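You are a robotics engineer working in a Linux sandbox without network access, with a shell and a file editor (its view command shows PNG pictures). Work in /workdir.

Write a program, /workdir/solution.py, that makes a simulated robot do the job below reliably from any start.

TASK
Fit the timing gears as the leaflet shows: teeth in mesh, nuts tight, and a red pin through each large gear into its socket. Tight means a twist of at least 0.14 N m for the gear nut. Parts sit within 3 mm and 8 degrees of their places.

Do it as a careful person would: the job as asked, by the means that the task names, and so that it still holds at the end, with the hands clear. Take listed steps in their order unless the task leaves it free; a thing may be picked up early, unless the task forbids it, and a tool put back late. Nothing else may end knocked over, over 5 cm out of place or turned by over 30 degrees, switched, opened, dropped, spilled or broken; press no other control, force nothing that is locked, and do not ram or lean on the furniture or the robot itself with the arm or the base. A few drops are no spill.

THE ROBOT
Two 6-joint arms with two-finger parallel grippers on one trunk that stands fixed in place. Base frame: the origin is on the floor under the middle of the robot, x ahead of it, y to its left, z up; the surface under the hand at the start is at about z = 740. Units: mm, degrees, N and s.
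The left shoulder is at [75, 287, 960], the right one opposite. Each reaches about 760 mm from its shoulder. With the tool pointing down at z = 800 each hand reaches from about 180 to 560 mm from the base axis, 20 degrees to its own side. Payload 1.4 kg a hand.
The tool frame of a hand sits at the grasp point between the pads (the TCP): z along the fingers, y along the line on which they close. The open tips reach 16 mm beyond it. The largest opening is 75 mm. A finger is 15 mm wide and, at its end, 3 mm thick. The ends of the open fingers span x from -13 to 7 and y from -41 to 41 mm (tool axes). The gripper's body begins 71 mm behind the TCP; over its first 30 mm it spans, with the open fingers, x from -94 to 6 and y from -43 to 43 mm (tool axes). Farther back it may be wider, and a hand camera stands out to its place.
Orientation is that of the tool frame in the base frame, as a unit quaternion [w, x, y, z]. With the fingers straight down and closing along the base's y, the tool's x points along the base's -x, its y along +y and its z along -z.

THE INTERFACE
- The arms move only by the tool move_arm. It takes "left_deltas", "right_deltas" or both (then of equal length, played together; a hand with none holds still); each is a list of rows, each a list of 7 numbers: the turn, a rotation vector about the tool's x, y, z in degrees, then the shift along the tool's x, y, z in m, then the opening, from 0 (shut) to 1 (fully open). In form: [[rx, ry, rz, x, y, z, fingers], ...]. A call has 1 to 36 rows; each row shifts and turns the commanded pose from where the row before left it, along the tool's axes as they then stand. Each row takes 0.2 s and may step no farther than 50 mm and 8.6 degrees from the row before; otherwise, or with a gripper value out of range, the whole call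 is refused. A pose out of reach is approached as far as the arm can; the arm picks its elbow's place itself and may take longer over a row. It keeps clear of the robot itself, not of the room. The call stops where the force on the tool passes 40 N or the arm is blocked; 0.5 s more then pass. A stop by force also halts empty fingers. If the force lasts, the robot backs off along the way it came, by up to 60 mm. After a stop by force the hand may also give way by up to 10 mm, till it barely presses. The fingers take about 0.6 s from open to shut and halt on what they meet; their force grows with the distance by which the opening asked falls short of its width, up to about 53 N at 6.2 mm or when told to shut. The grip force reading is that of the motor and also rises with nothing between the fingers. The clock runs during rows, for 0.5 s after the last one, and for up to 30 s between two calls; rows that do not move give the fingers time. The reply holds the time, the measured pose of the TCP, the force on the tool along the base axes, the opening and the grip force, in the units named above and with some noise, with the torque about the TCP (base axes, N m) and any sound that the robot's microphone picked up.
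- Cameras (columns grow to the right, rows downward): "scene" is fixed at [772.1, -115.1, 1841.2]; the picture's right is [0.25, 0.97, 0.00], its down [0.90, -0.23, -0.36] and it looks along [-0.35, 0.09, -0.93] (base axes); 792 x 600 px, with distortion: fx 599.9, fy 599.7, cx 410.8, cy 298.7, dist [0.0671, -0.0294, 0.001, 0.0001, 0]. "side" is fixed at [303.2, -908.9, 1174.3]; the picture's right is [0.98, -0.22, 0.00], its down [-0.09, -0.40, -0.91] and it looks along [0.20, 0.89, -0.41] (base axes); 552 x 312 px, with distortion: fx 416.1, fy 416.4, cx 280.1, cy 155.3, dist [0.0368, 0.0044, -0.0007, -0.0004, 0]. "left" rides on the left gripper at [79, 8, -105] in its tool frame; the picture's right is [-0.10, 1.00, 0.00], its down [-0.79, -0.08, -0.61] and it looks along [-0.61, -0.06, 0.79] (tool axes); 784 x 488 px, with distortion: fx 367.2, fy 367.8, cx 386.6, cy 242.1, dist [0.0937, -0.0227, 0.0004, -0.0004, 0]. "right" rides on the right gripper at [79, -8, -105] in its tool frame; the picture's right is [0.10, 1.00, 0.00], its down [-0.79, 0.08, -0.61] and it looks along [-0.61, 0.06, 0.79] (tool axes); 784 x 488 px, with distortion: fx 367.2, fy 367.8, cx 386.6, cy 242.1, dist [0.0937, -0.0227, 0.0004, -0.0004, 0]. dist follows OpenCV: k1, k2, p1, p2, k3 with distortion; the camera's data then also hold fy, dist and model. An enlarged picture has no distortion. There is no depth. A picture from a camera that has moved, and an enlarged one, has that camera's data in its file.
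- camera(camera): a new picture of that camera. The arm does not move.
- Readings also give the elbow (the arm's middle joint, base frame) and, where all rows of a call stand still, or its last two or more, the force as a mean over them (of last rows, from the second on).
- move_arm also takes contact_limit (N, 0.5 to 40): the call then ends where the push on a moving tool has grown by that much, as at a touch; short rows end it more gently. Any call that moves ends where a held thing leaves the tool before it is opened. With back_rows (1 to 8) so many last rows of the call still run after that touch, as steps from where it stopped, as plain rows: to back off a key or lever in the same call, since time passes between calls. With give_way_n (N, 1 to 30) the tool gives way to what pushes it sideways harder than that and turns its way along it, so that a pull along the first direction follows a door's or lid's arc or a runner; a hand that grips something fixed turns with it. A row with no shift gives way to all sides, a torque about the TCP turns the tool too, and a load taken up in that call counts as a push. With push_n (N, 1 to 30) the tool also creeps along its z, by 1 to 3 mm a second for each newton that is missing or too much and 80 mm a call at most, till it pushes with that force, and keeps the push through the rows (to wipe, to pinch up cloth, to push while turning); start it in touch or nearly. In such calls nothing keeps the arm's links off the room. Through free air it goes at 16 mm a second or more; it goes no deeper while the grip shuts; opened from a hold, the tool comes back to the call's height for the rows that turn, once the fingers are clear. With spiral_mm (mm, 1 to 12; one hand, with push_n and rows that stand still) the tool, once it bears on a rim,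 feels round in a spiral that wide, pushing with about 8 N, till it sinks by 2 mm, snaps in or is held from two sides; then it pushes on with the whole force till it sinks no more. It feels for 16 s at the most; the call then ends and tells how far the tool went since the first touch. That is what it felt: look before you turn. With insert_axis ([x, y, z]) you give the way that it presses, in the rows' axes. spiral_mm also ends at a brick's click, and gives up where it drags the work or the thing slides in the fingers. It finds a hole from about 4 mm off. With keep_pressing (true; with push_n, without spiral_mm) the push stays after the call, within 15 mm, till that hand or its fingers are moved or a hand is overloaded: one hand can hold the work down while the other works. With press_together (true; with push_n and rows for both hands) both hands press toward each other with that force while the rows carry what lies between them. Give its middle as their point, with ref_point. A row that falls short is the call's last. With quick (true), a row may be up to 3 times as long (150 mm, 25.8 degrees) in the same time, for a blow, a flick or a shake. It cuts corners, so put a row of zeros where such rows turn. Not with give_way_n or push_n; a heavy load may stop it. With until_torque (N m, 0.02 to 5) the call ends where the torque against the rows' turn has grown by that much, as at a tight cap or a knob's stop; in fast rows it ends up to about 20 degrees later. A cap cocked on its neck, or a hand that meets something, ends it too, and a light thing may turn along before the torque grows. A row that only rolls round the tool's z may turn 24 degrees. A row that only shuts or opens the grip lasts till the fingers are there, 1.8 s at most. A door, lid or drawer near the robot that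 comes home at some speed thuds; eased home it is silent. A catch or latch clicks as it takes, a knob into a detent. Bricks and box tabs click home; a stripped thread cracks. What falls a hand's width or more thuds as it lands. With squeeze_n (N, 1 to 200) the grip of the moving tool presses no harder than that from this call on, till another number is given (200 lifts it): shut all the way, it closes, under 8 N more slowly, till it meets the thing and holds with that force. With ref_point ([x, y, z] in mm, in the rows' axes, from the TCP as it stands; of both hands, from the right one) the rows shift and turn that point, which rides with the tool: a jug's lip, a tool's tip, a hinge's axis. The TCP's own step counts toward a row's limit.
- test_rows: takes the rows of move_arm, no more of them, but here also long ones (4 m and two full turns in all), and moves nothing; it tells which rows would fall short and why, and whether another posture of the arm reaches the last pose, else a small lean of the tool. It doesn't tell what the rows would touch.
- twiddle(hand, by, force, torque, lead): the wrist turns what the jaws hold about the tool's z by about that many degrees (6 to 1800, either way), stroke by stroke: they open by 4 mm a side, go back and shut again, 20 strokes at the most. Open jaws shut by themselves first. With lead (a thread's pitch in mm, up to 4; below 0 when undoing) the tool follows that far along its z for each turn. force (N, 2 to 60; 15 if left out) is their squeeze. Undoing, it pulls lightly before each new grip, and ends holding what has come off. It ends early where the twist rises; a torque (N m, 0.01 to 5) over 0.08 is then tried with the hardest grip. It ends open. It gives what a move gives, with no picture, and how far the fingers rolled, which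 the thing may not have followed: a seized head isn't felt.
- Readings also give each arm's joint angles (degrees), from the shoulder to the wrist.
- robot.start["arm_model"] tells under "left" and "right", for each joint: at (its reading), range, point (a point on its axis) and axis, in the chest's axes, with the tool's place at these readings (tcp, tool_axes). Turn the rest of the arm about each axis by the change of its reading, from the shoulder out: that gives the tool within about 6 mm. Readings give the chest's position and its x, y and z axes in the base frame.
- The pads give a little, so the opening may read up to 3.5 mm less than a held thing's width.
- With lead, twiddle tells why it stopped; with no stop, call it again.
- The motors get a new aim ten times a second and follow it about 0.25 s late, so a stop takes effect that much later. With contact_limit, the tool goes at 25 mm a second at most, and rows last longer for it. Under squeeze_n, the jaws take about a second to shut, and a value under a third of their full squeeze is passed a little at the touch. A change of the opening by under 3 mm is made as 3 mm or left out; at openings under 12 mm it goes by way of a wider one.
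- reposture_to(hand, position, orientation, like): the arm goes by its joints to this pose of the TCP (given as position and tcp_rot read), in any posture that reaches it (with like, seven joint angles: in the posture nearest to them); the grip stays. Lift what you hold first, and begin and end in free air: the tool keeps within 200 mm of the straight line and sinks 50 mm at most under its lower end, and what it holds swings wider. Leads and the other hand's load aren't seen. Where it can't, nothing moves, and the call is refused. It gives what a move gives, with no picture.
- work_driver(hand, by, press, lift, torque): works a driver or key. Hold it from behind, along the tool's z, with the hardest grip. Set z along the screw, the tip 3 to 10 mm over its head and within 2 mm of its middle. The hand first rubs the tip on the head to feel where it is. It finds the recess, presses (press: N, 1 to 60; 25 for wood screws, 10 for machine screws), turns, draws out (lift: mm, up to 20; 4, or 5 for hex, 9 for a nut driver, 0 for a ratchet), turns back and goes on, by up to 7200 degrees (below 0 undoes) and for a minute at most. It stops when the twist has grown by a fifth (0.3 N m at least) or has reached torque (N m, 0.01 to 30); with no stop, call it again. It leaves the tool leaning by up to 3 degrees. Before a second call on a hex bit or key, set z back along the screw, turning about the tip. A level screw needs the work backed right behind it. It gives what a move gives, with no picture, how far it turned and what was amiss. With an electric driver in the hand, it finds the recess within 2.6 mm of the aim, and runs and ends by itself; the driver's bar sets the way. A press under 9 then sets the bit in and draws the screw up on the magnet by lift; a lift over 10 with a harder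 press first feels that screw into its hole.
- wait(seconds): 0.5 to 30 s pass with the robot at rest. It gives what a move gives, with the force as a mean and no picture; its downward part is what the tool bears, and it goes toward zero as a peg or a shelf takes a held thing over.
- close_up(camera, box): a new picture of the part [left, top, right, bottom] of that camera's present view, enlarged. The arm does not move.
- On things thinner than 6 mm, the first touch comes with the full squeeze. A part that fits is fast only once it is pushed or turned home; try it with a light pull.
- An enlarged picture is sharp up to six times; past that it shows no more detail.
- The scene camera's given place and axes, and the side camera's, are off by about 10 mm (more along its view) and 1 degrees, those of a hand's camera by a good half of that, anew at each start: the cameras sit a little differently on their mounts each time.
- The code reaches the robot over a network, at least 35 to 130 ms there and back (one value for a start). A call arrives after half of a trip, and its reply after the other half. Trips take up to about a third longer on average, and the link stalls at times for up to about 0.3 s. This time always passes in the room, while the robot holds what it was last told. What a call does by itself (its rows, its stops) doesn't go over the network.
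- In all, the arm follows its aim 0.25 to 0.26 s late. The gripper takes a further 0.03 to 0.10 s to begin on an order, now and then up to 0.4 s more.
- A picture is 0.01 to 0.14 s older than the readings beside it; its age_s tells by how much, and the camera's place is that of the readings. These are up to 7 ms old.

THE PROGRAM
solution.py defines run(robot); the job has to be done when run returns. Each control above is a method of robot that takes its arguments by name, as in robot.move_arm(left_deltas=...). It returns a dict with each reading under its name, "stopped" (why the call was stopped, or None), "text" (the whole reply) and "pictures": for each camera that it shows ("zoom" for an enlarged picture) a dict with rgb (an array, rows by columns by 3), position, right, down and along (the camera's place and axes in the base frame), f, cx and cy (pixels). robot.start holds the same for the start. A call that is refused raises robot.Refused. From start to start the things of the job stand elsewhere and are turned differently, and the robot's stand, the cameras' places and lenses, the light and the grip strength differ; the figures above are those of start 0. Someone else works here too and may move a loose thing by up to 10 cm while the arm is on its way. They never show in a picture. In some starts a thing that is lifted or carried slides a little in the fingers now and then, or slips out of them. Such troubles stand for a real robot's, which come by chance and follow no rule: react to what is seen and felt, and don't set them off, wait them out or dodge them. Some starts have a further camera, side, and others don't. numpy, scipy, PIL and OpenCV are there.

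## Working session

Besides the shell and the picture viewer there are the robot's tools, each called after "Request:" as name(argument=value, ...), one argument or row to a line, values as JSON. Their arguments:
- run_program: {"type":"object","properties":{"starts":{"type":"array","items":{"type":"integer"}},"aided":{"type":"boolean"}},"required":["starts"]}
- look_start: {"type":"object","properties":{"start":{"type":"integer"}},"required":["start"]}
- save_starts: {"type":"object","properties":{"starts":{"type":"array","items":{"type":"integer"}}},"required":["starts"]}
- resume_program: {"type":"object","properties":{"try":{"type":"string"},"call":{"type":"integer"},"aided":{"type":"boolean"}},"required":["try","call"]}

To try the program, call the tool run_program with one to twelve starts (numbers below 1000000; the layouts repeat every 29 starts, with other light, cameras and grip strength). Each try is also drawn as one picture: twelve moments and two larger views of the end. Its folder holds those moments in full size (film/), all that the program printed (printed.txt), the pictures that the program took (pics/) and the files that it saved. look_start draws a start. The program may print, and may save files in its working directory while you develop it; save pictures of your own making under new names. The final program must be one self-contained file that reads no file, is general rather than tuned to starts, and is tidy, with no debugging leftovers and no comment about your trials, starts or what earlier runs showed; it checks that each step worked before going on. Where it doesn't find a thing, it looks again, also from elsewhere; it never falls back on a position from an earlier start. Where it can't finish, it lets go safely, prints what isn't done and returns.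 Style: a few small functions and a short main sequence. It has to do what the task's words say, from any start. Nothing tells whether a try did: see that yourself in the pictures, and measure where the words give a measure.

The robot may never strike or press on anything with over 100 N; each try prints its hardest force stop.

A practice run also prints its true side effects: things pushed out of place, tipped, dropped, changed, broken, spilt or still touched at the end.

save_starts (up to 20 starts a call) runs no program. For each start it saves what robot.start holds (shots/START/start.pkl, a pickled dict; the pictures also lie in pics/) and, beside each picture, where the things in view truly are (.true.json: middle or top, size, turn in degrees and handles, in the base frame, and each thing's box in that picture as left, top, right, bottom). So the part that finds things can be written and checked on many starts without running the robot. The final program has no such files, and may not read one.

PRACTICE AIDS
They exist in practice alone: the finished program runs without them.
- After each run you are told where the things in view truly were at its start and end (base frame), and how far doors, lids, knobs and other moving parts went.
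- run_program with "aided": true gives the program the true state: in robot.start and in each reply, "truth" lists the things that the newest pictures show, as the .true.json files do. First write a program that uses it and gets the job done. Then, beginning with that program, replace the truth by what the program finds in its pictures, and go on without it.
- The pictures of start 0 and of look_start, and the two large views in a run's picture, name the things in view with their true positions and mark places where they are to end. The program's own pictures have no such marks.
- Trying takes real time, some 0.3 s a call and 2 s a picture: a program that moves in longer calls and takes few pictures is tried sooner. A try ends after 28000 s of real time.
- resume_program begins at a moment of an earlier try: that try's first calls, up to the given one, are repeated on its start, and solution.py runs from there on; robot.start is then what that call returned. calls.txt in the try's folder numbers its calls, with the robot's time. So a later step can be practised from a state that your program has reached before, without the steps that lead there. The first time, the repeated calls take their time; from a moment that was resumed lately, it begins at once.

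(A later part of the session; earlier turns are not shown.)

View /workdir/runs/046_start59/film.png

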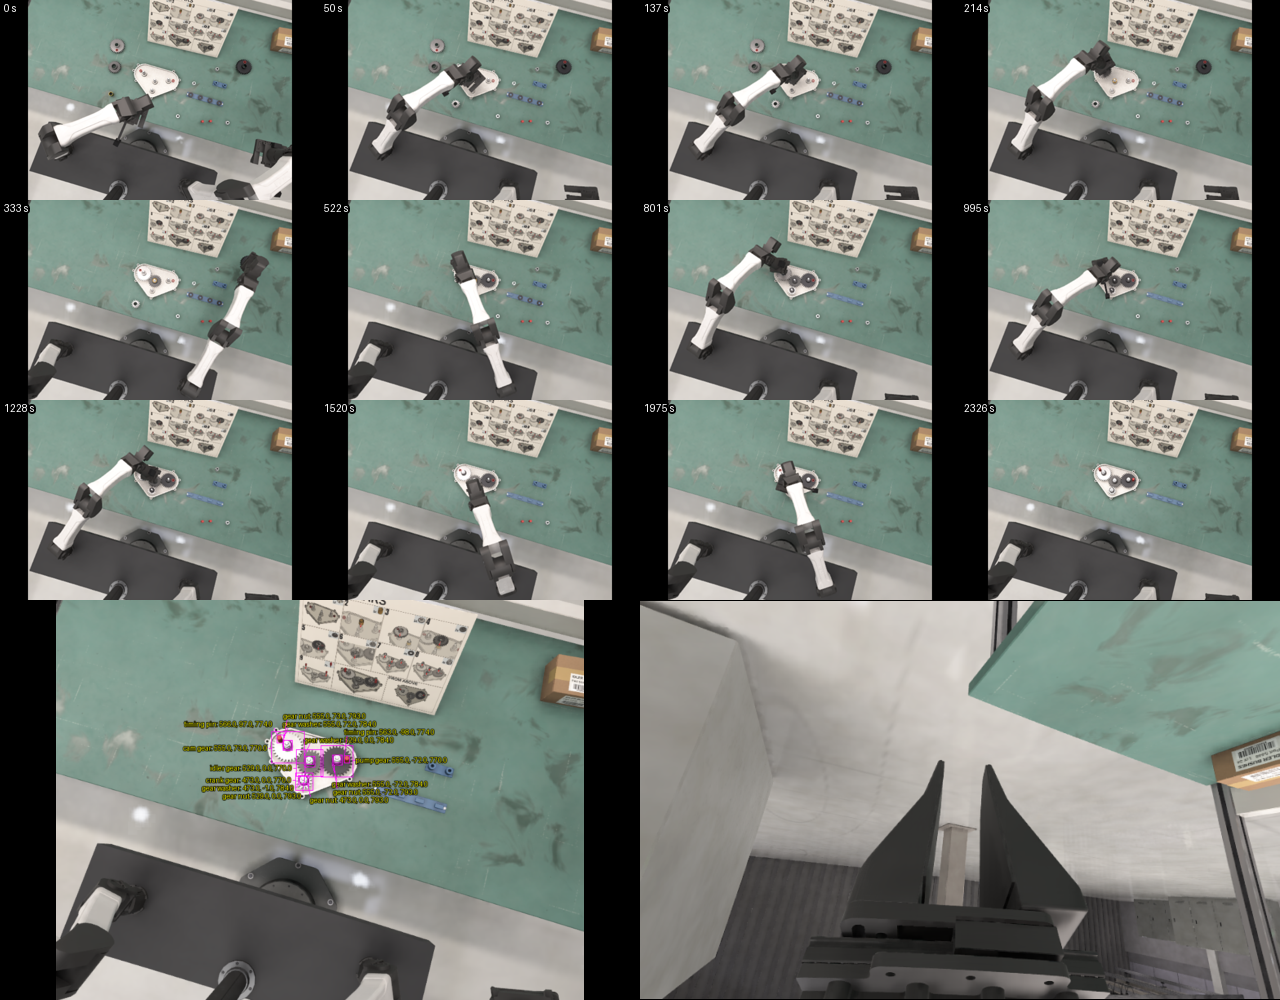

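```bash
cd /workdir && cat src/a_geom.py src/b_shape.py src/c_parts.py src/d_vision.py
```

```text
import itertools
from contextlib import suppress

import cv2
import numpy as np
from scipy.linalg import block_diag
from scipy.spatial.transform import Rotation

# Lengths are in mm and angles in degrees. The world frame is the base frame, raised to the table top.
TABLE = 740.0
X, Y, Z = np.eye(3)
inv, norm = np.linalg.inv, np.linalg.norm


class Trouble(Exception):
    """A step has not worked."""


# ---------------------------------------------------------------- geometry

def rot(axis, angle=1.0):
    return cv2.Rodrigues(np.radians(angle) * np.asarray(axis, float))[0]


def pose(R=np.eye(3), p=(0, 0, 0)):
    T = np.eye(4)
    T[:3, :3], T[:3, 3] = R, p
    return T


def shift(p):
    return pose(p=p)


def upright(p, yaw=0.0):
    return pose(rot(Z, yaw), p)


def nudge(v):
    """The motion with shift v[:3] and rotation vector v[3:]."""
    return pose(rot(v[3:]), v[:3])


def twist(T):
    """The inverse of nudge."""
    return np.r_[T[:3, 3], np.degrees(cv2.Rodrigues(T[:3, :3].copy())[0].ravel())]


def apply(T, points):
    return np.asarray(points) @ T[:3, :3].T + T[:3, 3]


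def polar(r, angle, z=0.0):
    a = np.radians(angle)
    return np.stack(np.broadcast_arrays(r * np.cos(a), r * np.sin(a), z), -1)


def bearing(v):
    return np.degrees(np.arctan2(v[1], v[0]))


def wrap(angle, period=360.0):
    return (angle + period / 2) % period - period / 2


def yaw_of(T):
    return bearing(T[:3, 1]) - 90


def tilt_of(T):
    return np.degrees(np.arccos(np.clip(T[..., 2, 2], -1, 1)))


def lies(T):
    """Whether a part at T lies on its side."""
    return 60 < tilt_of(T) < 150


def about(point, R):
    return pose(R, point - R @ point)


def slope(function, x):
    """How the pose function(x) moves, in its own frame, with each element of x."""
    back = inv(function(x))
    return np.stack([twist(back @ function(x + 0.02 * e)) / 0.02 for e in np.eye(len(x))], 1)


# ---------------------------------------------------------------- shapes

class Shape:
    """The edges of a thing, and the upright rings (x, y, inner r, outer r, low z, high z) that it fills."""

    def __init__(self):
        self.points, self.tangents, self.faces = np.zeros((0, 3)), np.zeros((0, 3)), np.zeros((0, 2, 3))
        self.walls, self.rings = np.zeros((0, 6)), np.zeros((0, 6))

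    def add(self, points, tangents, faces=0):
        """Adds points of edges; faces are the normals of the two surfaces that meet there."""
        self.points, self.tangents = np.vstack([self.points, points]), np.vstack([self.tangents, tangents])
        self.faces = np.vstack([self.faces, np.broadcast_to(faces, (len(points), 2, 3))])
        return self

    def circle(self, r, z, at=(0, 0), count=32, slopes=((0, 0), (0, 0))):
        angles = (np.arange(count) + 0.5) * 360 / count
        faces = np.stack([polar(dz, angles, -dr) for dr, dz in slopes], 1)
        return self.add(polar(r, angles, z) + [*at, 0], polar(1, angles + 90), faces)

    def path(self, corners, spacing):
        corners = np.asarray(corners, float)
        for a, b in zip(corners, corners[1:]):
            count = max(1, round(norm(b - a) / spacing))
            steps = (np.arange(count)[:, None] + 0.5) / count
            self.add(a + steps * (b - a), np.tile((b - a) / norm(b - a), (count, 1)))
        return self

    def solid(self, inner, outer, low, high, at=(0, 0)):
        self.rings = np.vstack([self.rings, [*at, inner or -1, outer, low, high]])
        return self

    def lathe(self, profile, bore=0, at=(0, 0), smooth=()):
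        """A turned body; its (r, z) profile has a sharp edge at each corner that is not listed as smooth."""
        slopes = [(1, 0), *np.diff(profile, axis=0), (-1, 0)]
        for k, (r, z) in enumerate(profile):
            if k not in smooth:
                self.circle(r, z, at, slopes=slopes[k:k + 2])
        for (r0, z0), (r1, z1) in zip(profile, profile[1:]):
            if z1 > z0:
                self.solid(bore, min(r0, r1), z0, z1, at)
            if z1 > z0 + 3:
                self.walls = np.vstack([self.walls, [*at, r0, z0, r1, z1]])
        return self

    def edges(self, eye):
        """The sharp edges, and the outlines that the round walls show to this eye."""
        facing = np.einsum('nfi,ni->nf', self.faces, eye - self.points).max(1) >= 0
        points, tangents = [self.points[facing]], [self.tangents[facing]]
        steps = np.arange(1, 7)[:, None] / 7
        for x, y, r0, z0, r1, z1 in self.walls:
            ray = eye[:2] - (x, y)
            level = r0 + (r1 - r0) * (eye[2] - z0) / (z1 - z0)
            half = np.degrees(np.arccos(np.clip(level / norm(ray), -1, 1)))
            for angle in (bearing(ray) - half, bearing(ray) + half):
                low, high = polar(r0, angle, z0), polar(r1, angle, z1)
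                points.append(low + steps * (high - low) + [x, y, 0])
                tangents.append(np.tile((high - low) / norm(high - low), (6, 1)))
        return np.vstack(points), np.vstack(tangents)


def hidden(points, eye, rings, slack=0.15):
    """Which of the points the rings hide from the eye."""
    x, y, inner, outer, low, high = rings.T
    ray = eye - points
    rise = np.where(abs(ray[:, 2:]) < 1e-6, 1e-6, ray[:, 2:])
    a, b = (np.clip((z - points[:, 2:]) / rise, 0, 1) for z in (low + slack, high - slack))
    enter, leave = np.minimum(a, b), np.maximum(a, b)
    px, py, dx, dy = points[:, :1] - x, points[:, 1:2] - y, ray[:, :1], ray[:, 1:2]
    nearest = np.clip(-(px * dx + py * dy) / (dx * dx + dy * dy + 1e-9), enter, leave)
    r0, r1, r2 = (np.hypot(px + t * dx, py + t * dy) for t in (nearest, enter, leave))
    return ((leave > enter) & (r0 < outer - slack) & (np.maximum(r1, r2) > inner + slack)).any(1)


# ---------------------------------------------------------------- the case, the parts and the hand

# Places on the case are given from the idler's stud.
STUDS = {'cam': (26.1, 71.9), 'idler': (0, 0), 'pump': (26.1, -71.9), 'crank': (-55.6, 0)}
SOCKETS = {'cam': (36.95, 96.55), 'pump': (34.1, -97.6)}
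LUGS = [(-97, -6.9), (-25.7, 105.3), (27, 134.8), (66, 120.5), (87.1, -84.9), (47.7, -131), (-12, -120.9)]
FLOOR, SOCKET_TOP, BOSS, SHOULDER, NUT_SEAT, THREAD_START, STUD_TIP = 8.1, 16.2, 17.6, 42.1, 46.2, 55.5, 62.0
FACE, HUB_TOP, PIN_CIRCLE, NUT_TOP, RACK_TOP, THREAD_PITCH = 11.0, 24.0, 27.0, 12.65, 12.0, 1.5


def case_shape():
    shape = Shape()
    for at in STUDS.values():
        shape.lathe([(15.9, FLOOR), (14.4, BOSS), (8.9, BOSS), (8.9, 40.2), (7.5, SHOULDER), (4.9, SHOULDER),
                     (4.9, 61), (3.95, STUD_TIP)], at=at, smooth=(5, 6))
    for at in SOCKETS.values():
        shape.lathe([(7.8, FLOOR), (7.8, SOCKET_TOP)], 4.1, at).circle(4.1, SOCKET_TOP, at)
    for at in LUGS:
        shape.circle(7, 17, at, 16).circle(3.1, 16.2, at, 12).solid(4, 7, 0, 17, at)
    half = np.vstack([polar(59.2, np.arange(10, 131, 20), 16.6) + [*STUDS['cam'], 0],
                      polar(38, np.array([150, 170]), 16.6) + [*STUDS['crank'], 0]])
    return shape.path(np.vstack([half, half[::-1] * [1, -1, 1], half[:1]]), 3.5)


def gear_shape(teeth, hub, bore):
    """A tooth lies on the x axis."""
    shape = Shape().lathe([(hub, FACE), (hub, 23.15), (hub - 0.82, HUB_TOP)], bore)
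    shape.circle(bore + 1.2, HUB_TOP).circle(bore, 22.7)
    radii = np.array([-3.95, 0, 3, 3, 0, -3.95]) + 1.5 * teeth
    tooth = np.degrees(np.array([-2.35, -2.06, -0.68, 0.68, 2.06, 2.35]) / radii)
    corners = polar(np.tile(radii, teeth), (np.arange(teeth)[:, None] * 360 / teeth + tooth).ravel(), FACE)
    return shape.path(np.vstack([corners, corners[:1]]), 2.5).solid(bore, radii[0], 0, FACE)


def nut_shape():
    """A flat faces along the y axis."""
    shape = Shape().lathe([(10.25, 0), (10.25, 1.1)]).circle(6, 0).circle(5.18, NUT_TOP).solid(5, 8.5, 0, NUT_TOP)
    corners = polar(9.815, np.arange(7) * 60, NUT_TOP)
    for corner in corners[:6]:
        shape.path([corner - 10 * Z, corner], 1.25)
    return shape.path(corners, 1.5)


class Kind:
    """A kind of part, standing on its frame's origin."""

    def __init__(self, name, count, shape, bulk, face, width, pinch, weight, period=0.0, tilts=()):
        self.name, self.count, self.shape, self.weight = name, count, shape, weight
        self.bulk = bulk  # the cylinders (radius, top) that hold it
        self.radius, self.height = np.max(bulk, 0)
        self.face = face  # the height of the edges that tell it from above
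        self.width, self.pinch = width, pinch  # its width, and the fingertips' height, in a grip
        self.period = period  # the least turn after which its outline is the same; 0 if it is round
        self.tilts = tilts  # those at which it can rest when it has fallen over

    def stance(self, tilt, spin):
        """The pose in which it rests on the table's origin, tipped toward x."""
        R = rot(Y, tilt) @ rot(Z, spin)
        return pose(R, (-R[0, 2] * self.height / 2, 0, -(self.shape.points @ R[2]).min(initial=0)))

    def any_way(self, at):
        """The poses that it may have at this place: upright, or fallen over in any way."""
        return [upright((*at[:2], 0), yaw) @ self.stance(tilt, self.period / 2)
                for tilt in (0, *self.tilts) for yaw in (range(0, 360, 20) if tilt % 180 else [0])]

    def turns(self, poses):
        """The poses, each turned in as many ways as it takes to find how the part is turned."""
        return [T @ upright((0, 0, 0), k * self.period / 3)
                for T in poses for k in ((0, 1, -1) if self.period else (0,))]


def gear_kind(name, count, teeth, hub, bore):
    bulk = [(1.5 * teeth + 3, FACE), (hub, HUB_TOP)]
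    return Kind(name, count, gear_shape(teeth, hub, bore), bulk, FACE, 2 * hub, 13.5, teeth ** 2 / 175, 360 / teeth)


CASE = case_shape()
LARGE = gear_kind('large gear', 2, 28, 14.95, 9.15)
LARGE.shape.circle(7.42, FACE, (PIN_CIRCLE, 0)).circle(4.3, FACE, (PIN_CIRCLE, 0))
IDLER = gear_kind('idler gear', 1, 23, 16.93, 12.15)
CRANK = gear_kind('crank gear', 1, 14, 14.95, 9.15)
BUSH = Kind('bush', 1, Shape().lathe([(11.93, 0.6), (11.93, 23.15), (11.15, 24)], 9.2).circle(9.97, 24),
            [(12, 24)], 24, 24, 10, 0.4, tilts=[90])
WASHER = Kind('washer', 4, Shape().lathe([(13.5, 0), (13.9, 0.4), (13.9, 3.6), (13.5, 4)], 5.4).circle(6.35, 4),
              [(14, 4)], 4, 28, -2, 0.15)
NUT = Kind('nut', 4, nut_shape(), [(10, 13)], NUT_TOP, 17, 4, 0.2, 60, tilts=[95, 180])
PIN_PROFILE = [(2.65, 0), (3.9, 1.65), (3.9, 24.9), (6.87, 24.9), (6.87, 49.95), (5.42, 52)]
PIN = Kind('pin', 2, Shape().lathe(PIN_PROFILE, smooth=(2,)), [(7, 52)], 52, 14, 38, 0.2, tilts=[90])
KINDS = LARGE, IDLER, CRANK, PIN, BUSH, WASHER, NUT
GEARS = {'cam': LARGE, 'idler': IDLER, 'pump': LARGE, 'crank': CRANK}

# A finger's cross-sections: z, rear x and thickness. Its front lies at FINGER_FRONT.
FINGER = [(16, -6.3, 3), (-11, -30, 7.6), (-26, -48, 13.6), (-42, -75, 21), (-60, -94, 29)]
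FINGER_FRONT = 5.1
# What stands out farthest, seen from the side: the camera, the fingertips and the fingers' backs.
HAND_PROFILE = np.array([(99, 0, -116, 1), (FINGER_FRONT, 0, 16, 1), *((rear, 0, z, 1) for z, rear, _ in FINGER)])


def finger_outline(opening):
    shape = Shape()
    for side in (1, -1):
        pad = [(-27, 0.3, -8), (-7.3, 0, 15)], [(-5.3, 0, 16), (4.1, 0, 16)]
        back = [(FINGER_FRONT, thickness, z) for z, _, thickness in FINGER[:3]]
        for line in (*pad, back, [(FINGER_FRONT, 0.3, 16), (FINGER_FRONT, 2.2, 16)]):
            shape.path((np.array(line) + [0, opening / 2, 0]) * [1, side, 1], 1.0)
    return shape


def finger_blocks(opening):
    """The corners of the convex blocks that the two fingers are made of."""
    rims = np.array([[(FINGER_FRONT, 0, z), (FINGER_FRONT, thickness, z), (rear, 3, z), (rear, 0, z)]
                     for z, rear, thickness in FINGER]) + [0, opening / 2, 0]
    return [np.vstack(pair) * [1, side, 1] for side in (1, -1) for pair in zip(rims, rims[1:])]


class Part:
    """A part at its pose T."""

    def __init__(self, kind, T):
        self.kind, self.T = kind, T
        self.shade = 1.0  # its brightness beside the table's
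        self.doubted = False  # whether a hand's camera has failed to find it there

    def middle(self):
        return apply(self.T, self.kind.height / 2 * Z)

    def hulls(self):
        """Points on the rims of the cylinders that hold the part, in its own frame."""
        return [np.vstack([polar(r, np.arange(0, 360, 20), z) for z in (0, top)]) for r, top in self.kind.bulk]

    def rings(self):
        """Upright cylinders that hold the part."""
        rings = []
        for hull in self.hulls():
            points = apply(self.T, hull)
            middle, heights = points.mean(0)[:2], points[:, 2]
            rings.append([*middle, -1, norm(points[:, :2] - middle, axis=1).max(), heights.min(), heights.max()])
        return rings


# ---------------------------------------------------------------- vision

GOOD_FIT = 0.45  # the share of a shape's edges that a picture has to show
FIXED = [0.1] * 3 + [0.03] * 3  # how far a thing may be from a pose that is known


class View:
    """An enlarged picture, in which shapes are fitted to the edges. M is a thing's pose in the camera's frame."""

    def __init__(self, picture):
        self.rgb, self.f = np.asarray(picture['rgb']), picture['f']
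        self.centre = np.array([picture['cx'], picture['cy']])
        self.size = np.array(self.rgb.shape[1::-1])
        axes = Rotation.from_matrix(np.array([picture[k] for k in ('right', 'down', 'along')]).T)
        self.given = pose(axes.as_matrix(), np.array(picture['position']) - TABLE * Z)
        self.covered = np.zeros(self.rgb.shape[:2], np.uint8)
        self.cache = {}

    def pixels(self, points):
        return points[..., :2] / np.maximum(points[..., 2:], 5) * self.f + self.centre

    def cover(self, points, margin=1.0):
        """Leaves out what lies behind the hull of these points."""
        hull = cv2.convexHull(np.round(self.pixels(points)).astype(np.int32))
        cv2.fillConvexPoly(self.covered, hull, 1)
        cv2.polylines(self.covered, [hull], True, 1, 3 + int(2 * margin * self.f / max(points[:, 2].mean(), 100)))

    def shows(self, points):
        uv = self.pixels(points)
        inside = (uv > 4).all(-1) & (uv < self.size - 5).all(-1) & (points[..., 2] > 20)
        u, v = np.moveaxis(np.clip(uv, 0, self.size - 1).astype(int), -1, 0)
        return inside & (self.covered[v, u] == 0)

    def colours(self, points):
        u, v = self.pixels(points[self.shows(points)]).round().astype(int).T
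        return cv2.blur(self.rgb, (3, 3))[v, u].astype(float)

    def gradients(self, shrink, blur):
        if (shrink, blur) not in self.cache:
            small = cv2.resize(self.rgb, None, fx=1 / shrink, fy=1 / shrink, interpolation=cv2.INTER_AREA)
            tone = cv2.GaussianBlur(16 * np.sqrt(small.astype(np.float32) + 8), (0, 0), blur)
            self.cache[shrink, blur] = cv2.Sobel(tone, -1, 1, 0) / 8, cv2.Sobel(tone, -1, 0, 1) / 8
        return self.cache[shrink, blur]

    def grain(self, shrink):
        """The direction of the edges as a doubled angle (cosine, sine), fading where they are faint."""
        if shrink not in self.cache:
            gx, gy = self.gradients(shrink, 0.7)
            power = (gx * gx + gy * gy).sum(2) + 30
            self.cache[shrink] = np.dstack([(gx * gx - gy * gy).sum(2) / power, 2 * (gx * gy).sum(2) / power])
        return self.cache[shrink]

    def outline(self, shape, M, screen):
        """The visible edge points of a shape, with their normals in the picture."""
        eye = inv(M)[:3, 3]
        points, tangents = shape.edges(eye)
        keep = np.flatnonzero(self.shows(apply(M, points)))
        keep = keep[~hidden(points[keep], eye, shape.rings) & ~screen(points[keep])]
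        cells = np.round(self.pixels(apply(M, points[keep])) * norm(eye) / self.f / 0.8)
        keep = keep[np.sort(np.unique(cells, axis=0, return_index=True)[1])]  # where points crowd, one counts
        seen = apply(M, points[keep])
        along = self.pixels(seen + 0.1 * tangents[keep] @ M[:3, :3].T) - self.pixels(seen)
        return points[keep], along[:, ::-1] * [1, -1] / (norm(along, axis=1, keepdims=True) + 1e-9)

    def motion(self, M, points):
        """The pixels of the points, and how they move with a nudge of the thing."""
        uv = self.pixels(apply(M, points))
        return uv, np.stack([self.pixels(apply(M @ nudge(0.01 * e), points)) - uv for e in np.eye(6)], -1) / 0.01

    def nearest_edges(self, uv, normals, reach):
        """For each point: how far along its normal the picture has an edge, and how clear that is."""
        steps = np.arange(-np.ceil(reach) - 1, np.ceil(reach) + 1.1, 0.5)
        at = (uv[:, None] + steps[:, None] * normals[:, None]).astype(np.float32)
        gx, gy = (cv2.remap(g, at, None, cv2.INTER_CUBIC) for g in self.gradients(1, 1.0 if reach < 5 else 1.6))
        nx, ny = normals[:, None, :1], normals[:, None, 1:]
        edge = norm(gx * nx + gy * ny, axis=-1) - norm(gx * ny - gy * nx, axis=-1)
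        before, middle, after = edge[:, :-2], edge[:, 1:-1], edge[:, 2:]
        peaks = np.where((middle >= before) & (middle > after) & (middle > 1), middle, 0)
        best = (np.sqrt(peaks) * np.exp(-1.4 * (steps[1:-1] / reach) ** 2)).argmax(1)
        a, b, c, peak = (values[np.arange(len(uv)), best] for values in (before, middle, after, peaks))
        fraction = np.clip(0.25 * (a - c) / np.minimum(a - 2 * b + c, -1e-6), -0.5, 0.5)
        return steps[best + 1] + fraction, np.minimum(peak / 6, 1)

    def search(self, shape, M, spread, screen):
        """A rough search within the covariance spread: (score, pose, step in pixels, the spread that is left)."""
        points, normals = self.outline(shape, M, screen)
        if len(points) < 20:
            return -1.0, M, 1, spread
        every = len(points) // 300 + 1
        points, normals = points[::every], normals[::every]
        uv, moves = self.motion(M, points)
        modes = moves @ np.linalg.cholesky(spread)
        reach = 3 * norm(modes.mean(0), 2) + 4
        bends = modes - modes.mean(0)
        _, sizes, ways = np.linalg.svd(bends.reshape(-1, 6) / np.sqrt(len(uv)), full_matrices=False)
        step = int(np.clip(max(reach / 24, sizes[0] / 4, self.f / norm(M[:3, 3]) / 2.5) + 0.5, 1, 8))
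        half = int(min(reach / step, 40))
        pad = half + 30
        padded = np.pad(self.grain(step), ((pad, pad), (pad, pad), (0, 0)))
        windows = np.lib.stride_tricks.sliding_window_view(padded, (2 * half + 1,) * 2, (0, 1))
        wanted = np.c_[normals[:, 0] ** 2 - normals[:, 1] ** 2, 2 * normals.prod(1)].astype(np.float32) / len(uv)
        offsets = np.stack(np.meshgrid(*[np.arange(-half, half + 1) * step] * 2), -1)
        penalty = 0.04 * (offsets ** 2).sum(-1) / reach ** 2
        counts = [min(int(2.5 * size / (1.2 * step) + 0.5), 7) for size in sizes[:2]]
        best = -1.0, uv
        for amounts in itertools.product(*[np.arange(-n, n + 1) * 2.5 / (n + 0.5) for n in counts]):
            bent = uv + bends @ (amounts @ ways[:2])
            cells = np.round((bent + 0.5) / step - 0.5).astype(int) + 30
            u, v = np.clip(cells, 0, np.array(windows.shape[1::-1]) - 1).T
            scores = np.tensordot(wanted, windows[v, u], 2) - penalty - 0.004 * np.dot(amounts, amounts)
            if scores.max() > best[0]:
                best = scores.max(), bent + offsets.reshape(-1, 2)[scores.argmax()]
        found = M
        for _ in range(2):
            uv, moves = self.motion(found, points)
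            moves, trust = moves.reshape(-1, 6), 4 / len(uv) / step ** 2
            left = inv(trust * moves.T @ moves + inv(spread))
            pull = trust * moves.T @ (best[1] - uv).ravel() - inv(spread) @ twist(inv(M) @ found)
            found = found @ nudge(left @ pull)
        return best[0], found, step, left

    def fit(self, shape, M, spread, screen):
        """The pose near M at which the shape lies best on the edges: (score, pose, information matrix)."""
        score, found, step, left = self.search(shape, M, spread, screen)
        if step > 3:
            score, found, step, _ = self.search(shape, found, inv(inv(9 * left) + inv(spread)), screen)
        for k, reach in enumerate([2 * step + 2, 2 * step + 1, step + 2, step + 1.5, 2, 2]):
            if k % 3 == 0:
                points, normals = self.outline(shape, found, screen)
            if score < 0 or len(points) < 20:
                return 0.0, M, np.zeros((6, 6))
            uv, moves = self.motion(found, points)
            gaps, clear = self.nearest_edges(uv, normals, reach)
            moves, change = (moves * normals[..., None]).sum(1), np.zeros(6)
            home = inv(spread) @ twist(inv(M) @ found)
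            for _ in range(5):
                weights = clear / (1 + ((gaps - moves @ change) / (0.3 * reach)) ** 2) * (2 / reach) ** 3
                information = moves.T @ (moves * weights[:, None])
                change = np.linalg.solve(information + inv(spread), moves.T @ (weights * gaps) - home)
            found = found @ nudge(change)
        tolerance = max(0.9, 0.13 * self.f / norm(found[:3, 3]))
        return np.mean(clear * (abs(gaps - moves @ change) < tolerance)), found, information
```

```bash
cd /workdir && cat src/e_camera.py src/g_survey.py
```

```text
class Camera:
    """A camera whose true pose is learnt from what it sees: pose(x), for errors x with covariance P."""

    def __init__(self, robot, name):
        self.robot, self.name = robot, name
        picture = robot.start['pictures'][name]
        self.whole, self.barrel = View(picture), picture.get('dist', [0])[0]
        self.x, self.P = np.zeros(6), np.diag(np.square([8, 8, 14, 1, 1, 1.0]))

    def pose(self, x=None):
        return self.whole.given @ nudge(self.x if x is None else x)

    def look(self, point, radius):
        """An enlarged picture of the ball of this radius around a point."""
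        seen, size = apply(inv(self.pose()), point), self.whole.size
        ray = seen[:2] / max(seen[2], 20)
        middle = self.whole.centre + self.whole.f * ray * (1 + self.barrel * min(ray @ ray, 1))
        half = size / 2 * np.clip(2 * radius * self.whole.f * (1 + ray @ ray) / max(norm(seen), 20) / size[1], 1 / 6, 1)
        middle = np.clip(middle, half, size - half)
        box = [float(v) for v in (*(middle - half), *(middle + half))]
        return View(self.robot.close_up(camera=self.name, box=box)['pictures']['zoom'])

    def locate(self, view, shape, guesses, sigma, rings=(), held=False):
        """Fits a shape that is expected at one of the guesses, give or take sigma, among the rings: (score, pose).

        The poses lie in the world, or in the tool's frame if the thing is held. A good fit calibrates the camera.
        """
        eye, count = self.eye if held else self.pose, len(self.x)
        start, P = np.r_[self.x, np.zeros(6)], block_diag(self.P, np.diag(np.square(sigma)))
        fits, here = [], self.pose()
        for guess in guesses:
            def place(x, guess=guess, middle=shift(apply(guess, shape.points.mean(0)))):
                return inv(eye(x[:count])) @ middle @ nudge(x[count:]) @ inv(middle) @ guess

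            def screen(points, T=here @ place(start)):
                return hidden(apply(T, points), here[:3, 3], np.reshape(rings, (-1, 6)))
            G = slope(place, start)
            fits.append((*view.fit(shape, place(start), G @ P @ G.T + 1e-4 * np.eye(6), screen), place))
        score, found, information, place = max(fits, key=lambda fit: fit[0])
        information = information @ inv(np.eye(6) + np.diag(np.square([0.1] * 3 + [0.05] * 3)) @ information)
        rough = np.where(np.greater(sigma, 0.5), 10, 1)  # a rough guess at the thing tells nothing about the camera
        x, P = start, block_diag(self.P, np.diag(np.square(rough * sigma)))
        for _ in range(2):
            G = slope(place, x)
            gain = P @ G.T @ information @ inv(np.eye(6) + G @ P @ G.T @ information)
            x = start + gain @ (twist(inv(place(x)) @ found) + G @ (x - start))
        if score >= GOOD_FIT:
            P = P - gain @ G @ P
            self.x, self.P = x[:count], (P + P.T)[:count, :count] / 2
        return score, eye(x[:count]) @ place(x)


# ---------------------------------------------------------------- the bench and what lies on it

CELL, LEVEL = 0.8, 14.0  # the top view's mm per pixel, and the height of its plane


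class TopView(View):
    """The table as seen from straight above, put together from enlarged pictures of one camera."""

    def __init__(self, camera, spots, radius):
        views = [camera.look(spot, radius) for spot in spots]
        self.camera, self.eye, self.cache = camera, camera.pose(), {}
        self.corner = np.min(spots, 0) + [-radius, -radius, LEVEL]
        cells = np.indices(((np.ptp(spots, axis=0)[:2] + 2 * radius) / CELL).astype(int)).transpose(1, 2, 0)
        points = apply(inv(self.eye), self.corner + CELL * cells @ np.eye(2, 3)).astype(np.float32)
        self.rgb, best = np.zeros(points.shape, np.uint8), np.ones(points.shape[:2])
        for view in views:
            uv = view.pixels(points).astype(np.float32)
            outward = abs(2 * uv / view.size - 1).max(-1) + cv2.remap(view.covered, uv, None, cv2.INTER_NEAREST)
            better = outward < best
            self.rgb[better], best[better] = cv2.remap(view.rgb, uv, None, cv2.INTER_LINEAR)[better], outward[better]
        self.seen = best < 1
        self.sort_colours()

    def sort_colours(self):
        """Tells the green of the table, blue and red apart, whatever the camera's colour cast."""
        smooth = cv2.blur(self.rgb, (3, 3)) + np.float32(6)
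        tint = np.log(smooth[..., 1:2] / smooth[..., ::2])
        samples = tint[self.seen][::50]
        tint -= samples[np.argsort(samples.sum(1))[len(samples) * 6 // 10:len(samples) * 8 // 10 + 1]].mean(0)
        self.table, self.blue = (self.seen & (norm(tint - at, axis=2) < r) for at, r in ((0, 0.16), ((0, -0.28), 0.12)))
        self.red = self.seen & (tint[..., 0] < -0.6) & (tint[..., 1] < 0.2)

    def point(self, cells, z):
        """The points at height z that these cells show."""
        eye = self.camera.pose()
        rays = apply(eye @ inv(self.eye), self.corner + CELL * np.asarray(cells) @ np.eye(2, 3)) - eye[:3, 3]
        return eye[:3, 3] + rays * (z - eye[2, 3]) / rays[..., 2:]

    def around(self, image, cell, radius):
        """The image's values on a circle."""
        cells = cell + polar(radius / CELL, np.arange(0, 360, 10))[:, :2]
        return image[tuple(np.clip(cells, 0, np.array(image.shape[:2]) - 1).round().astype(int).T)]

    def matches(self, shape, level, turns, shrink=1):
        """Where the shape's edges of this level lie along the picture's, best first: (cell, turn)."""
        keep, grain, scores = abs(shape.points[:, 2] - level) < 1, self.grain(shrink), []
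        half = int(norm(shape.points[keep, :2], axis=1).max() / CELL / shrink) + 2
        for turn in turns:
            points, (dx, dy, _) = shape.points[keep] @ rot(Z, -turn), (shape.tangents[keep] @ rot(Z, -turn)).T
            kernel = np.zeros((2 * half + 1, 2 * half + 1, 2), np.float32)
            cells = np.round(points[:, :2] / CELL / shrink).astype(int) + half
            np.add.at(kernel, tuple(cells.T), np.c_[dx * dx - dy * dy, -2 * dx * dy] / len(cells))
            scores.append(sum(cv2.filter2D(grain[..., k], -1, kernel[..., k]) for k in (0, 1)))
        best, turn = np.max(scores, 0), np.argmax(scores, 0)
        peaks = np.argwhere((best == cv2.dilate(best, np.ones((half, half)))) & (best > 0.3 * best.max()))
        peaks = sorted(map(tuple, peaks), key=lambda peak: -best[peak])
        return [((np.array(peak) + 0.5) * shrink - 0.5, turns[turn[peak]]) for peak in peaks]

    def blobs(self, mask, least, most):
        """The patches of a mask whose area lies within bounds: (cell, direction of the long axis)."""
        _, labels, stats, _ = cv2.connectedComponentsWithStats(mask.astype(np.uint8))
        for label in np.flatnonzero((least < stats[:, -1] * CELL ** 2) & (stats[:, -1] * CELL ** 2 < most)):
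            cells = np.argwhere(labels == label)
            yield cells.mean(0), long_axis(cells)

    def sightings(self, kind):
        """For each cell that may show such a part, the poses that it may have. A washer's x axis is along its rack."""
        if kind is PIN:
            for cell, way in self.blobs(self.red, 70, 2500):
                lying = [upright(self.point(cell, 7), way + turn) @ pose(rot(Y, 90), -38 * X) for turn in (0, 180)]
                yield cell, [shift(self.point(cell, 39) - 39 * Z), *lying]
            return
        for cell, turn in self.matches(kind.shape, kind.face, np.arange(5) * kind.period / 5 if kind.period else [0]):
            base = 0
            if kind is WASHER and max(self.around(self.blue, cell, r).mean() for r in (20, 30)) > 0.1:
                rack = np.argwhere(self.blue)
                base, turn = RACK_TOP, long_axis(rack[norm(rack - cell, axis=1) < 60 / CELL])
            yield cell, [upright(self.point(cell, base + kind.face) - kind.face * Z, turn)]

    def mishaps(self, kind):
        """The same for parts that have fallen over: the small patches that are neither table nor blue nor red."""
        other = cv2.dilate((self.seen & ~self.table & ~self.blue & ~self.red).astype(np.uint8), np.ones((7, 7)))
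        sharpness = cv2.blur(norm(self.grain(1), axis=2), (31, 31))
        for cell, _ in sorted(self.blobs(other, 180, 1600), key=lambda blob: -sharpness[tuple(blob[0].astype(int))]):
            yield cell, kind.any_way(self.point(cell, kind.radius))

    def ground(self, known):
        """What stands on the table besides the known rings, as rings, and its free places (x, y, room)."""
        step, disc = 15, cv2.getStructuringElement(cv2.MORPH_ELLIPSE, (7, 7))
        table, blue, seen = (cv2.blur(mask.astype(np.float32), (9, 9))[::step, ::step] > 0.5
                             for mask in (self.table, self.blue, self.seen))
        _, labels, stats, _ = cv2.connectedComponentsWithStats(table.astype(np.uint8))
        table = labels == 1 + stats[1:, -1].argmax()
        points = self.point(step * np.indices(table.shape).transpose(1, 2, 0), 5)[..., :2]
        other = np.maximum.accumulate(table) & ~table & (gap(points, known) > 10)
        tall = cv2.morphologyEx((other | ~seen).astype(np.uint8), cv2.MORPH_OPEN, disc) * seen
        tops = np.where(tall, 2.7 * step * CELL * np.cumsum(tall, 0), 16 * (blue & other))
        room = cv2.distanceTransform(np.pad(table, 1).astype(np.uint8), cv2.DIST_L2, 5)[1:-1, 1:-1] * step * CELL
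        clutter = [(*at, -1, 7, 0, top) for at, top in zip(points[tops > 0], tops[tops > 0])]
        return clutter, np.dstack([points, room])[::4, ::4].reshape(-1, 3)


def long_axis(cells):
    return bearing(np.linalg.eigh(np.cov(cells.T))[1][:, 1])


def gap(points, rings):
    """How far each point is from the nearest ring, seen from above."""
    rings = np.reshape(rings, (-1, 6))
    return (norm(points[..., None, :2] - rings[:, :2], axis=-1) - rings[:, 3]).min(-1, initial=np.inf)


class Bench:
    """What is known of the work: the case's pose, the loose parts, the fitted ones, and what else is in the way."""

    def __init__(self, robot):
        self.scene, self.arms = Camera(robot, 'scene'), [Arm(robot, 'left'), Arm(robot, 'right')]
        self.case, self.loose, self.fitted, self.clutter, self.places = None, [], {}, [], np.zeros((0, 3))
        self.setbacks = 0  # how often the present step has gone wrong

    def parts(self):
        return [*self.loose, *self.fitted.values()]

    def missing(self, kind):
        return kind.count - sum(part.kind is kind for part in self.parts())

    def complete(self):
        return self.case is not None and not any(map(self.missing, KINDS))

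    def on_case(self, rings):
        return [] if self.case is None else [(*apply(self.case, [x, y, 0])[:2], *rest) for x, y, *rest in rings]

    def rings(self, but=None):
        """The case's studs and the parts, but for one and for what is in a hand."""
        others = [part for part in self.parts() if part not in (but, *(arm.part for arm in self.arms))]
        return self.on_case(CASE.rings) + [ring for part in others for ring in part.rings()]

    def tray(self):
        """Rings that hold the case's floor and rim."""
        return self.on_case([(*at, -1, 62 if name in SOCKETS else 42, 0, 17) for name, at in STUDS.items()]
                            + [(x, y, -1, 42, 0, 17) for x, y in ((45, 0), (-20, 45), (-20, -45))])

    def seats(self, at, z, yaws=range(0, 360, 10)):
        return np.array([self.case @ upright((*at, z), yaw) for yaw in yaws])


def turned_to_hole(view, eye, T):
    """A large gear's pose, turned by whole teeth so that its x axis runs through the red ring round its hole."""
    poses, redness = [T @ upright((0, 0, 0), turn) for turn in np.arange(0, 359, LARGE.period)], []
    ring = polar(5.9, np.arange(0, 360, 15), FACE) + PIN_CIRCLE * X
    for turned in poses:
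        red, green, _ = view.colours(apply(inv(eye) @ turned, ring)).T
        redness.append(np.sum(red + 6 > 1.5 * (green + 6)))
    return poses[np.argmax(redness)] if max(redness) > 6 else T


def inspect(bench, camera, part, sigma, guesses=None):
    """Looks at a part that lies within sigma (across, up, tilt) of its pose, or of a guess, and notes its pose."""
    kind, (across, up, tilt), guesses = part.kind, sigma, part.kind.turns(guesses or [part.T])
    view = camera.look(part.middle(), max(kind.radius, kind.height / 2) + 10 + 3 * across)
    spin = 6 if any(map(lies, guesses)) else kind.period / 12 + 0.01
    score, T = camera.locate(view, kind.shape, guesses, [across, across, up, tilt, tilt, spin], bench.rings(part))
    if score < GOOD_FIT:
        raise Trouble(f'the {kind.name} is not where it should be')
    if kind.period:
        turn = yaw_of(inv(part.T) @ T)
        T = T @ upright((0, 0, 0), wrap(turn, kind.period) - turn)
    part.T = turned_to_hole(view, camera.pose(), T) if kind is LARGE else T
    return score


def inspect_loose(bench, camera, part, across, guesses=None):
    """The same for a part that rests somewhere. A washer may have tipped off its block on the rack, or fallen."""
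    if part.kind is WASHER and part.middle()[2] > 5:
        flat = upright(part.middle() - 2 * Z, yaw_of(part.T))
        tipped = [about(part.middle(), rot(polar(1, way), 30)) @ flat for way in range(0, 360, 90)]
        score = inspect(bench, camera, part, (across, across, 2 * across), [part.T, flat, *tipped] * (across > 3))
        if part.middle()[2] > 5:
            return score
        part.T, guesses = shift(part.middle() * [1, 1, 0]), None
    if gap(part.middle(), bench.tray()) < 0:
        return inspect(bench, camera, part, (across, 3, 3), guesses)
    if part.kind is NUT and across > 3 and tilt_of(part.T) > 60:  # from afar its two ends look alike
        guesses = NUT.any_way(part.middle())
    rolls = part.kind is NUT and any(map(lies, guesses or [part.T]))
    score = inspect(bench, camera, part, (across, 0.4, 4) if rolls else (across, 0.2, 0.1), guesses)
    if rolls and not lies(part.T):
        part.T = upright(part.middle() * [1, 1, 0], yaw_of(part.T)) @ NUT.stance(180 * (part.T[2, 2] < 0), 0)
    return score


def find_case(bench, top):
    for cell, turn in top.matches(CASE, 16.6, np.arange(-180, 180, 4), 3)[:3]:
        guess = upright(top.point(cell, 16.6) - 16.6 * Z, turn)
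        view = top.camera.look(guess[:3, 3], 160)
        score, T = top.camera.locate(view, CASE, [guess], [20, 20, 0.1, 0.03, 0.03, 2])
        if score >= GOOD_FIT:
            bench.case = upright(T[:3, 3] * [1, 1, 0], yaw_of(T))
            top.camera.locate(view, CASE, [bench.case], FIXED)
            return


def find_parts(bench, top):
    """Takes a closer look at whatever on the table resembles a missing part."""
    for kind, sightings in [*((kind, top.sightings) for kind in KINDS), (BUSH, top.mishaps), (NUT, top.mishaps)]:
        looks = bench.missing(kind) + 6
        for cell, guesses in sightings(kind) if bench.missing(kind) else ():
            part = Part(kind, guesses[0])
            beside, blue = top.around(top.table, cell, kind.radius + 14), top.around(top.blue, cell, 0.7 * kind.radius)
            known = bench.rings() + bench.tray()
            if gap(top.point(cell, LEVEL), known) < 3 or beside.mean() < 0.25 or blue.mean() > 0.5:
                continue
            with suppress(Trouble):
                clear = inspect_loose(bench, top.camera, part, 4, guesses) > 0.55 or kind in GEARS.values()
                behind = hidden(part.middle()[None], top.camera.pose()[:3, 3], np.array(bench.rings()))[0]
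                if clear and not behind and gap(part.middle(), known) > 3:
                    inner, outer = (top.around(top.rgb, cell, r) for r in (0.75 * kind.radius, kind.radius + 14))
                    part.shade = np.median(inner) / np.median(outer[beside])
                    bench.loose.append(part)
            looks -= 1
            if not looks or not bench.missing(kind):
                break


def find_things(bench, top):
    if bench.case is None:
        find_case(bench, top)
    if bench.case is not None:
        find_parts(bench, top)


def survey(bench):
    """With the arms out of the way, finds all that the scene camera shows."""
    for part in list(bench.loose):
        try:
            inspect_loose(bench, bench.scene, part, 2)
        except Trouble:
            bench.loose.remove(part)
    top = TopView(bench.scene, [(x, y, 0) for x in (340, 640) for y in (-480, -160, 160, 480)], 200)
    find_things(bench, top)
    bench.clutter, bench.places = top.ground(bench.rings() + bench.tray())
```

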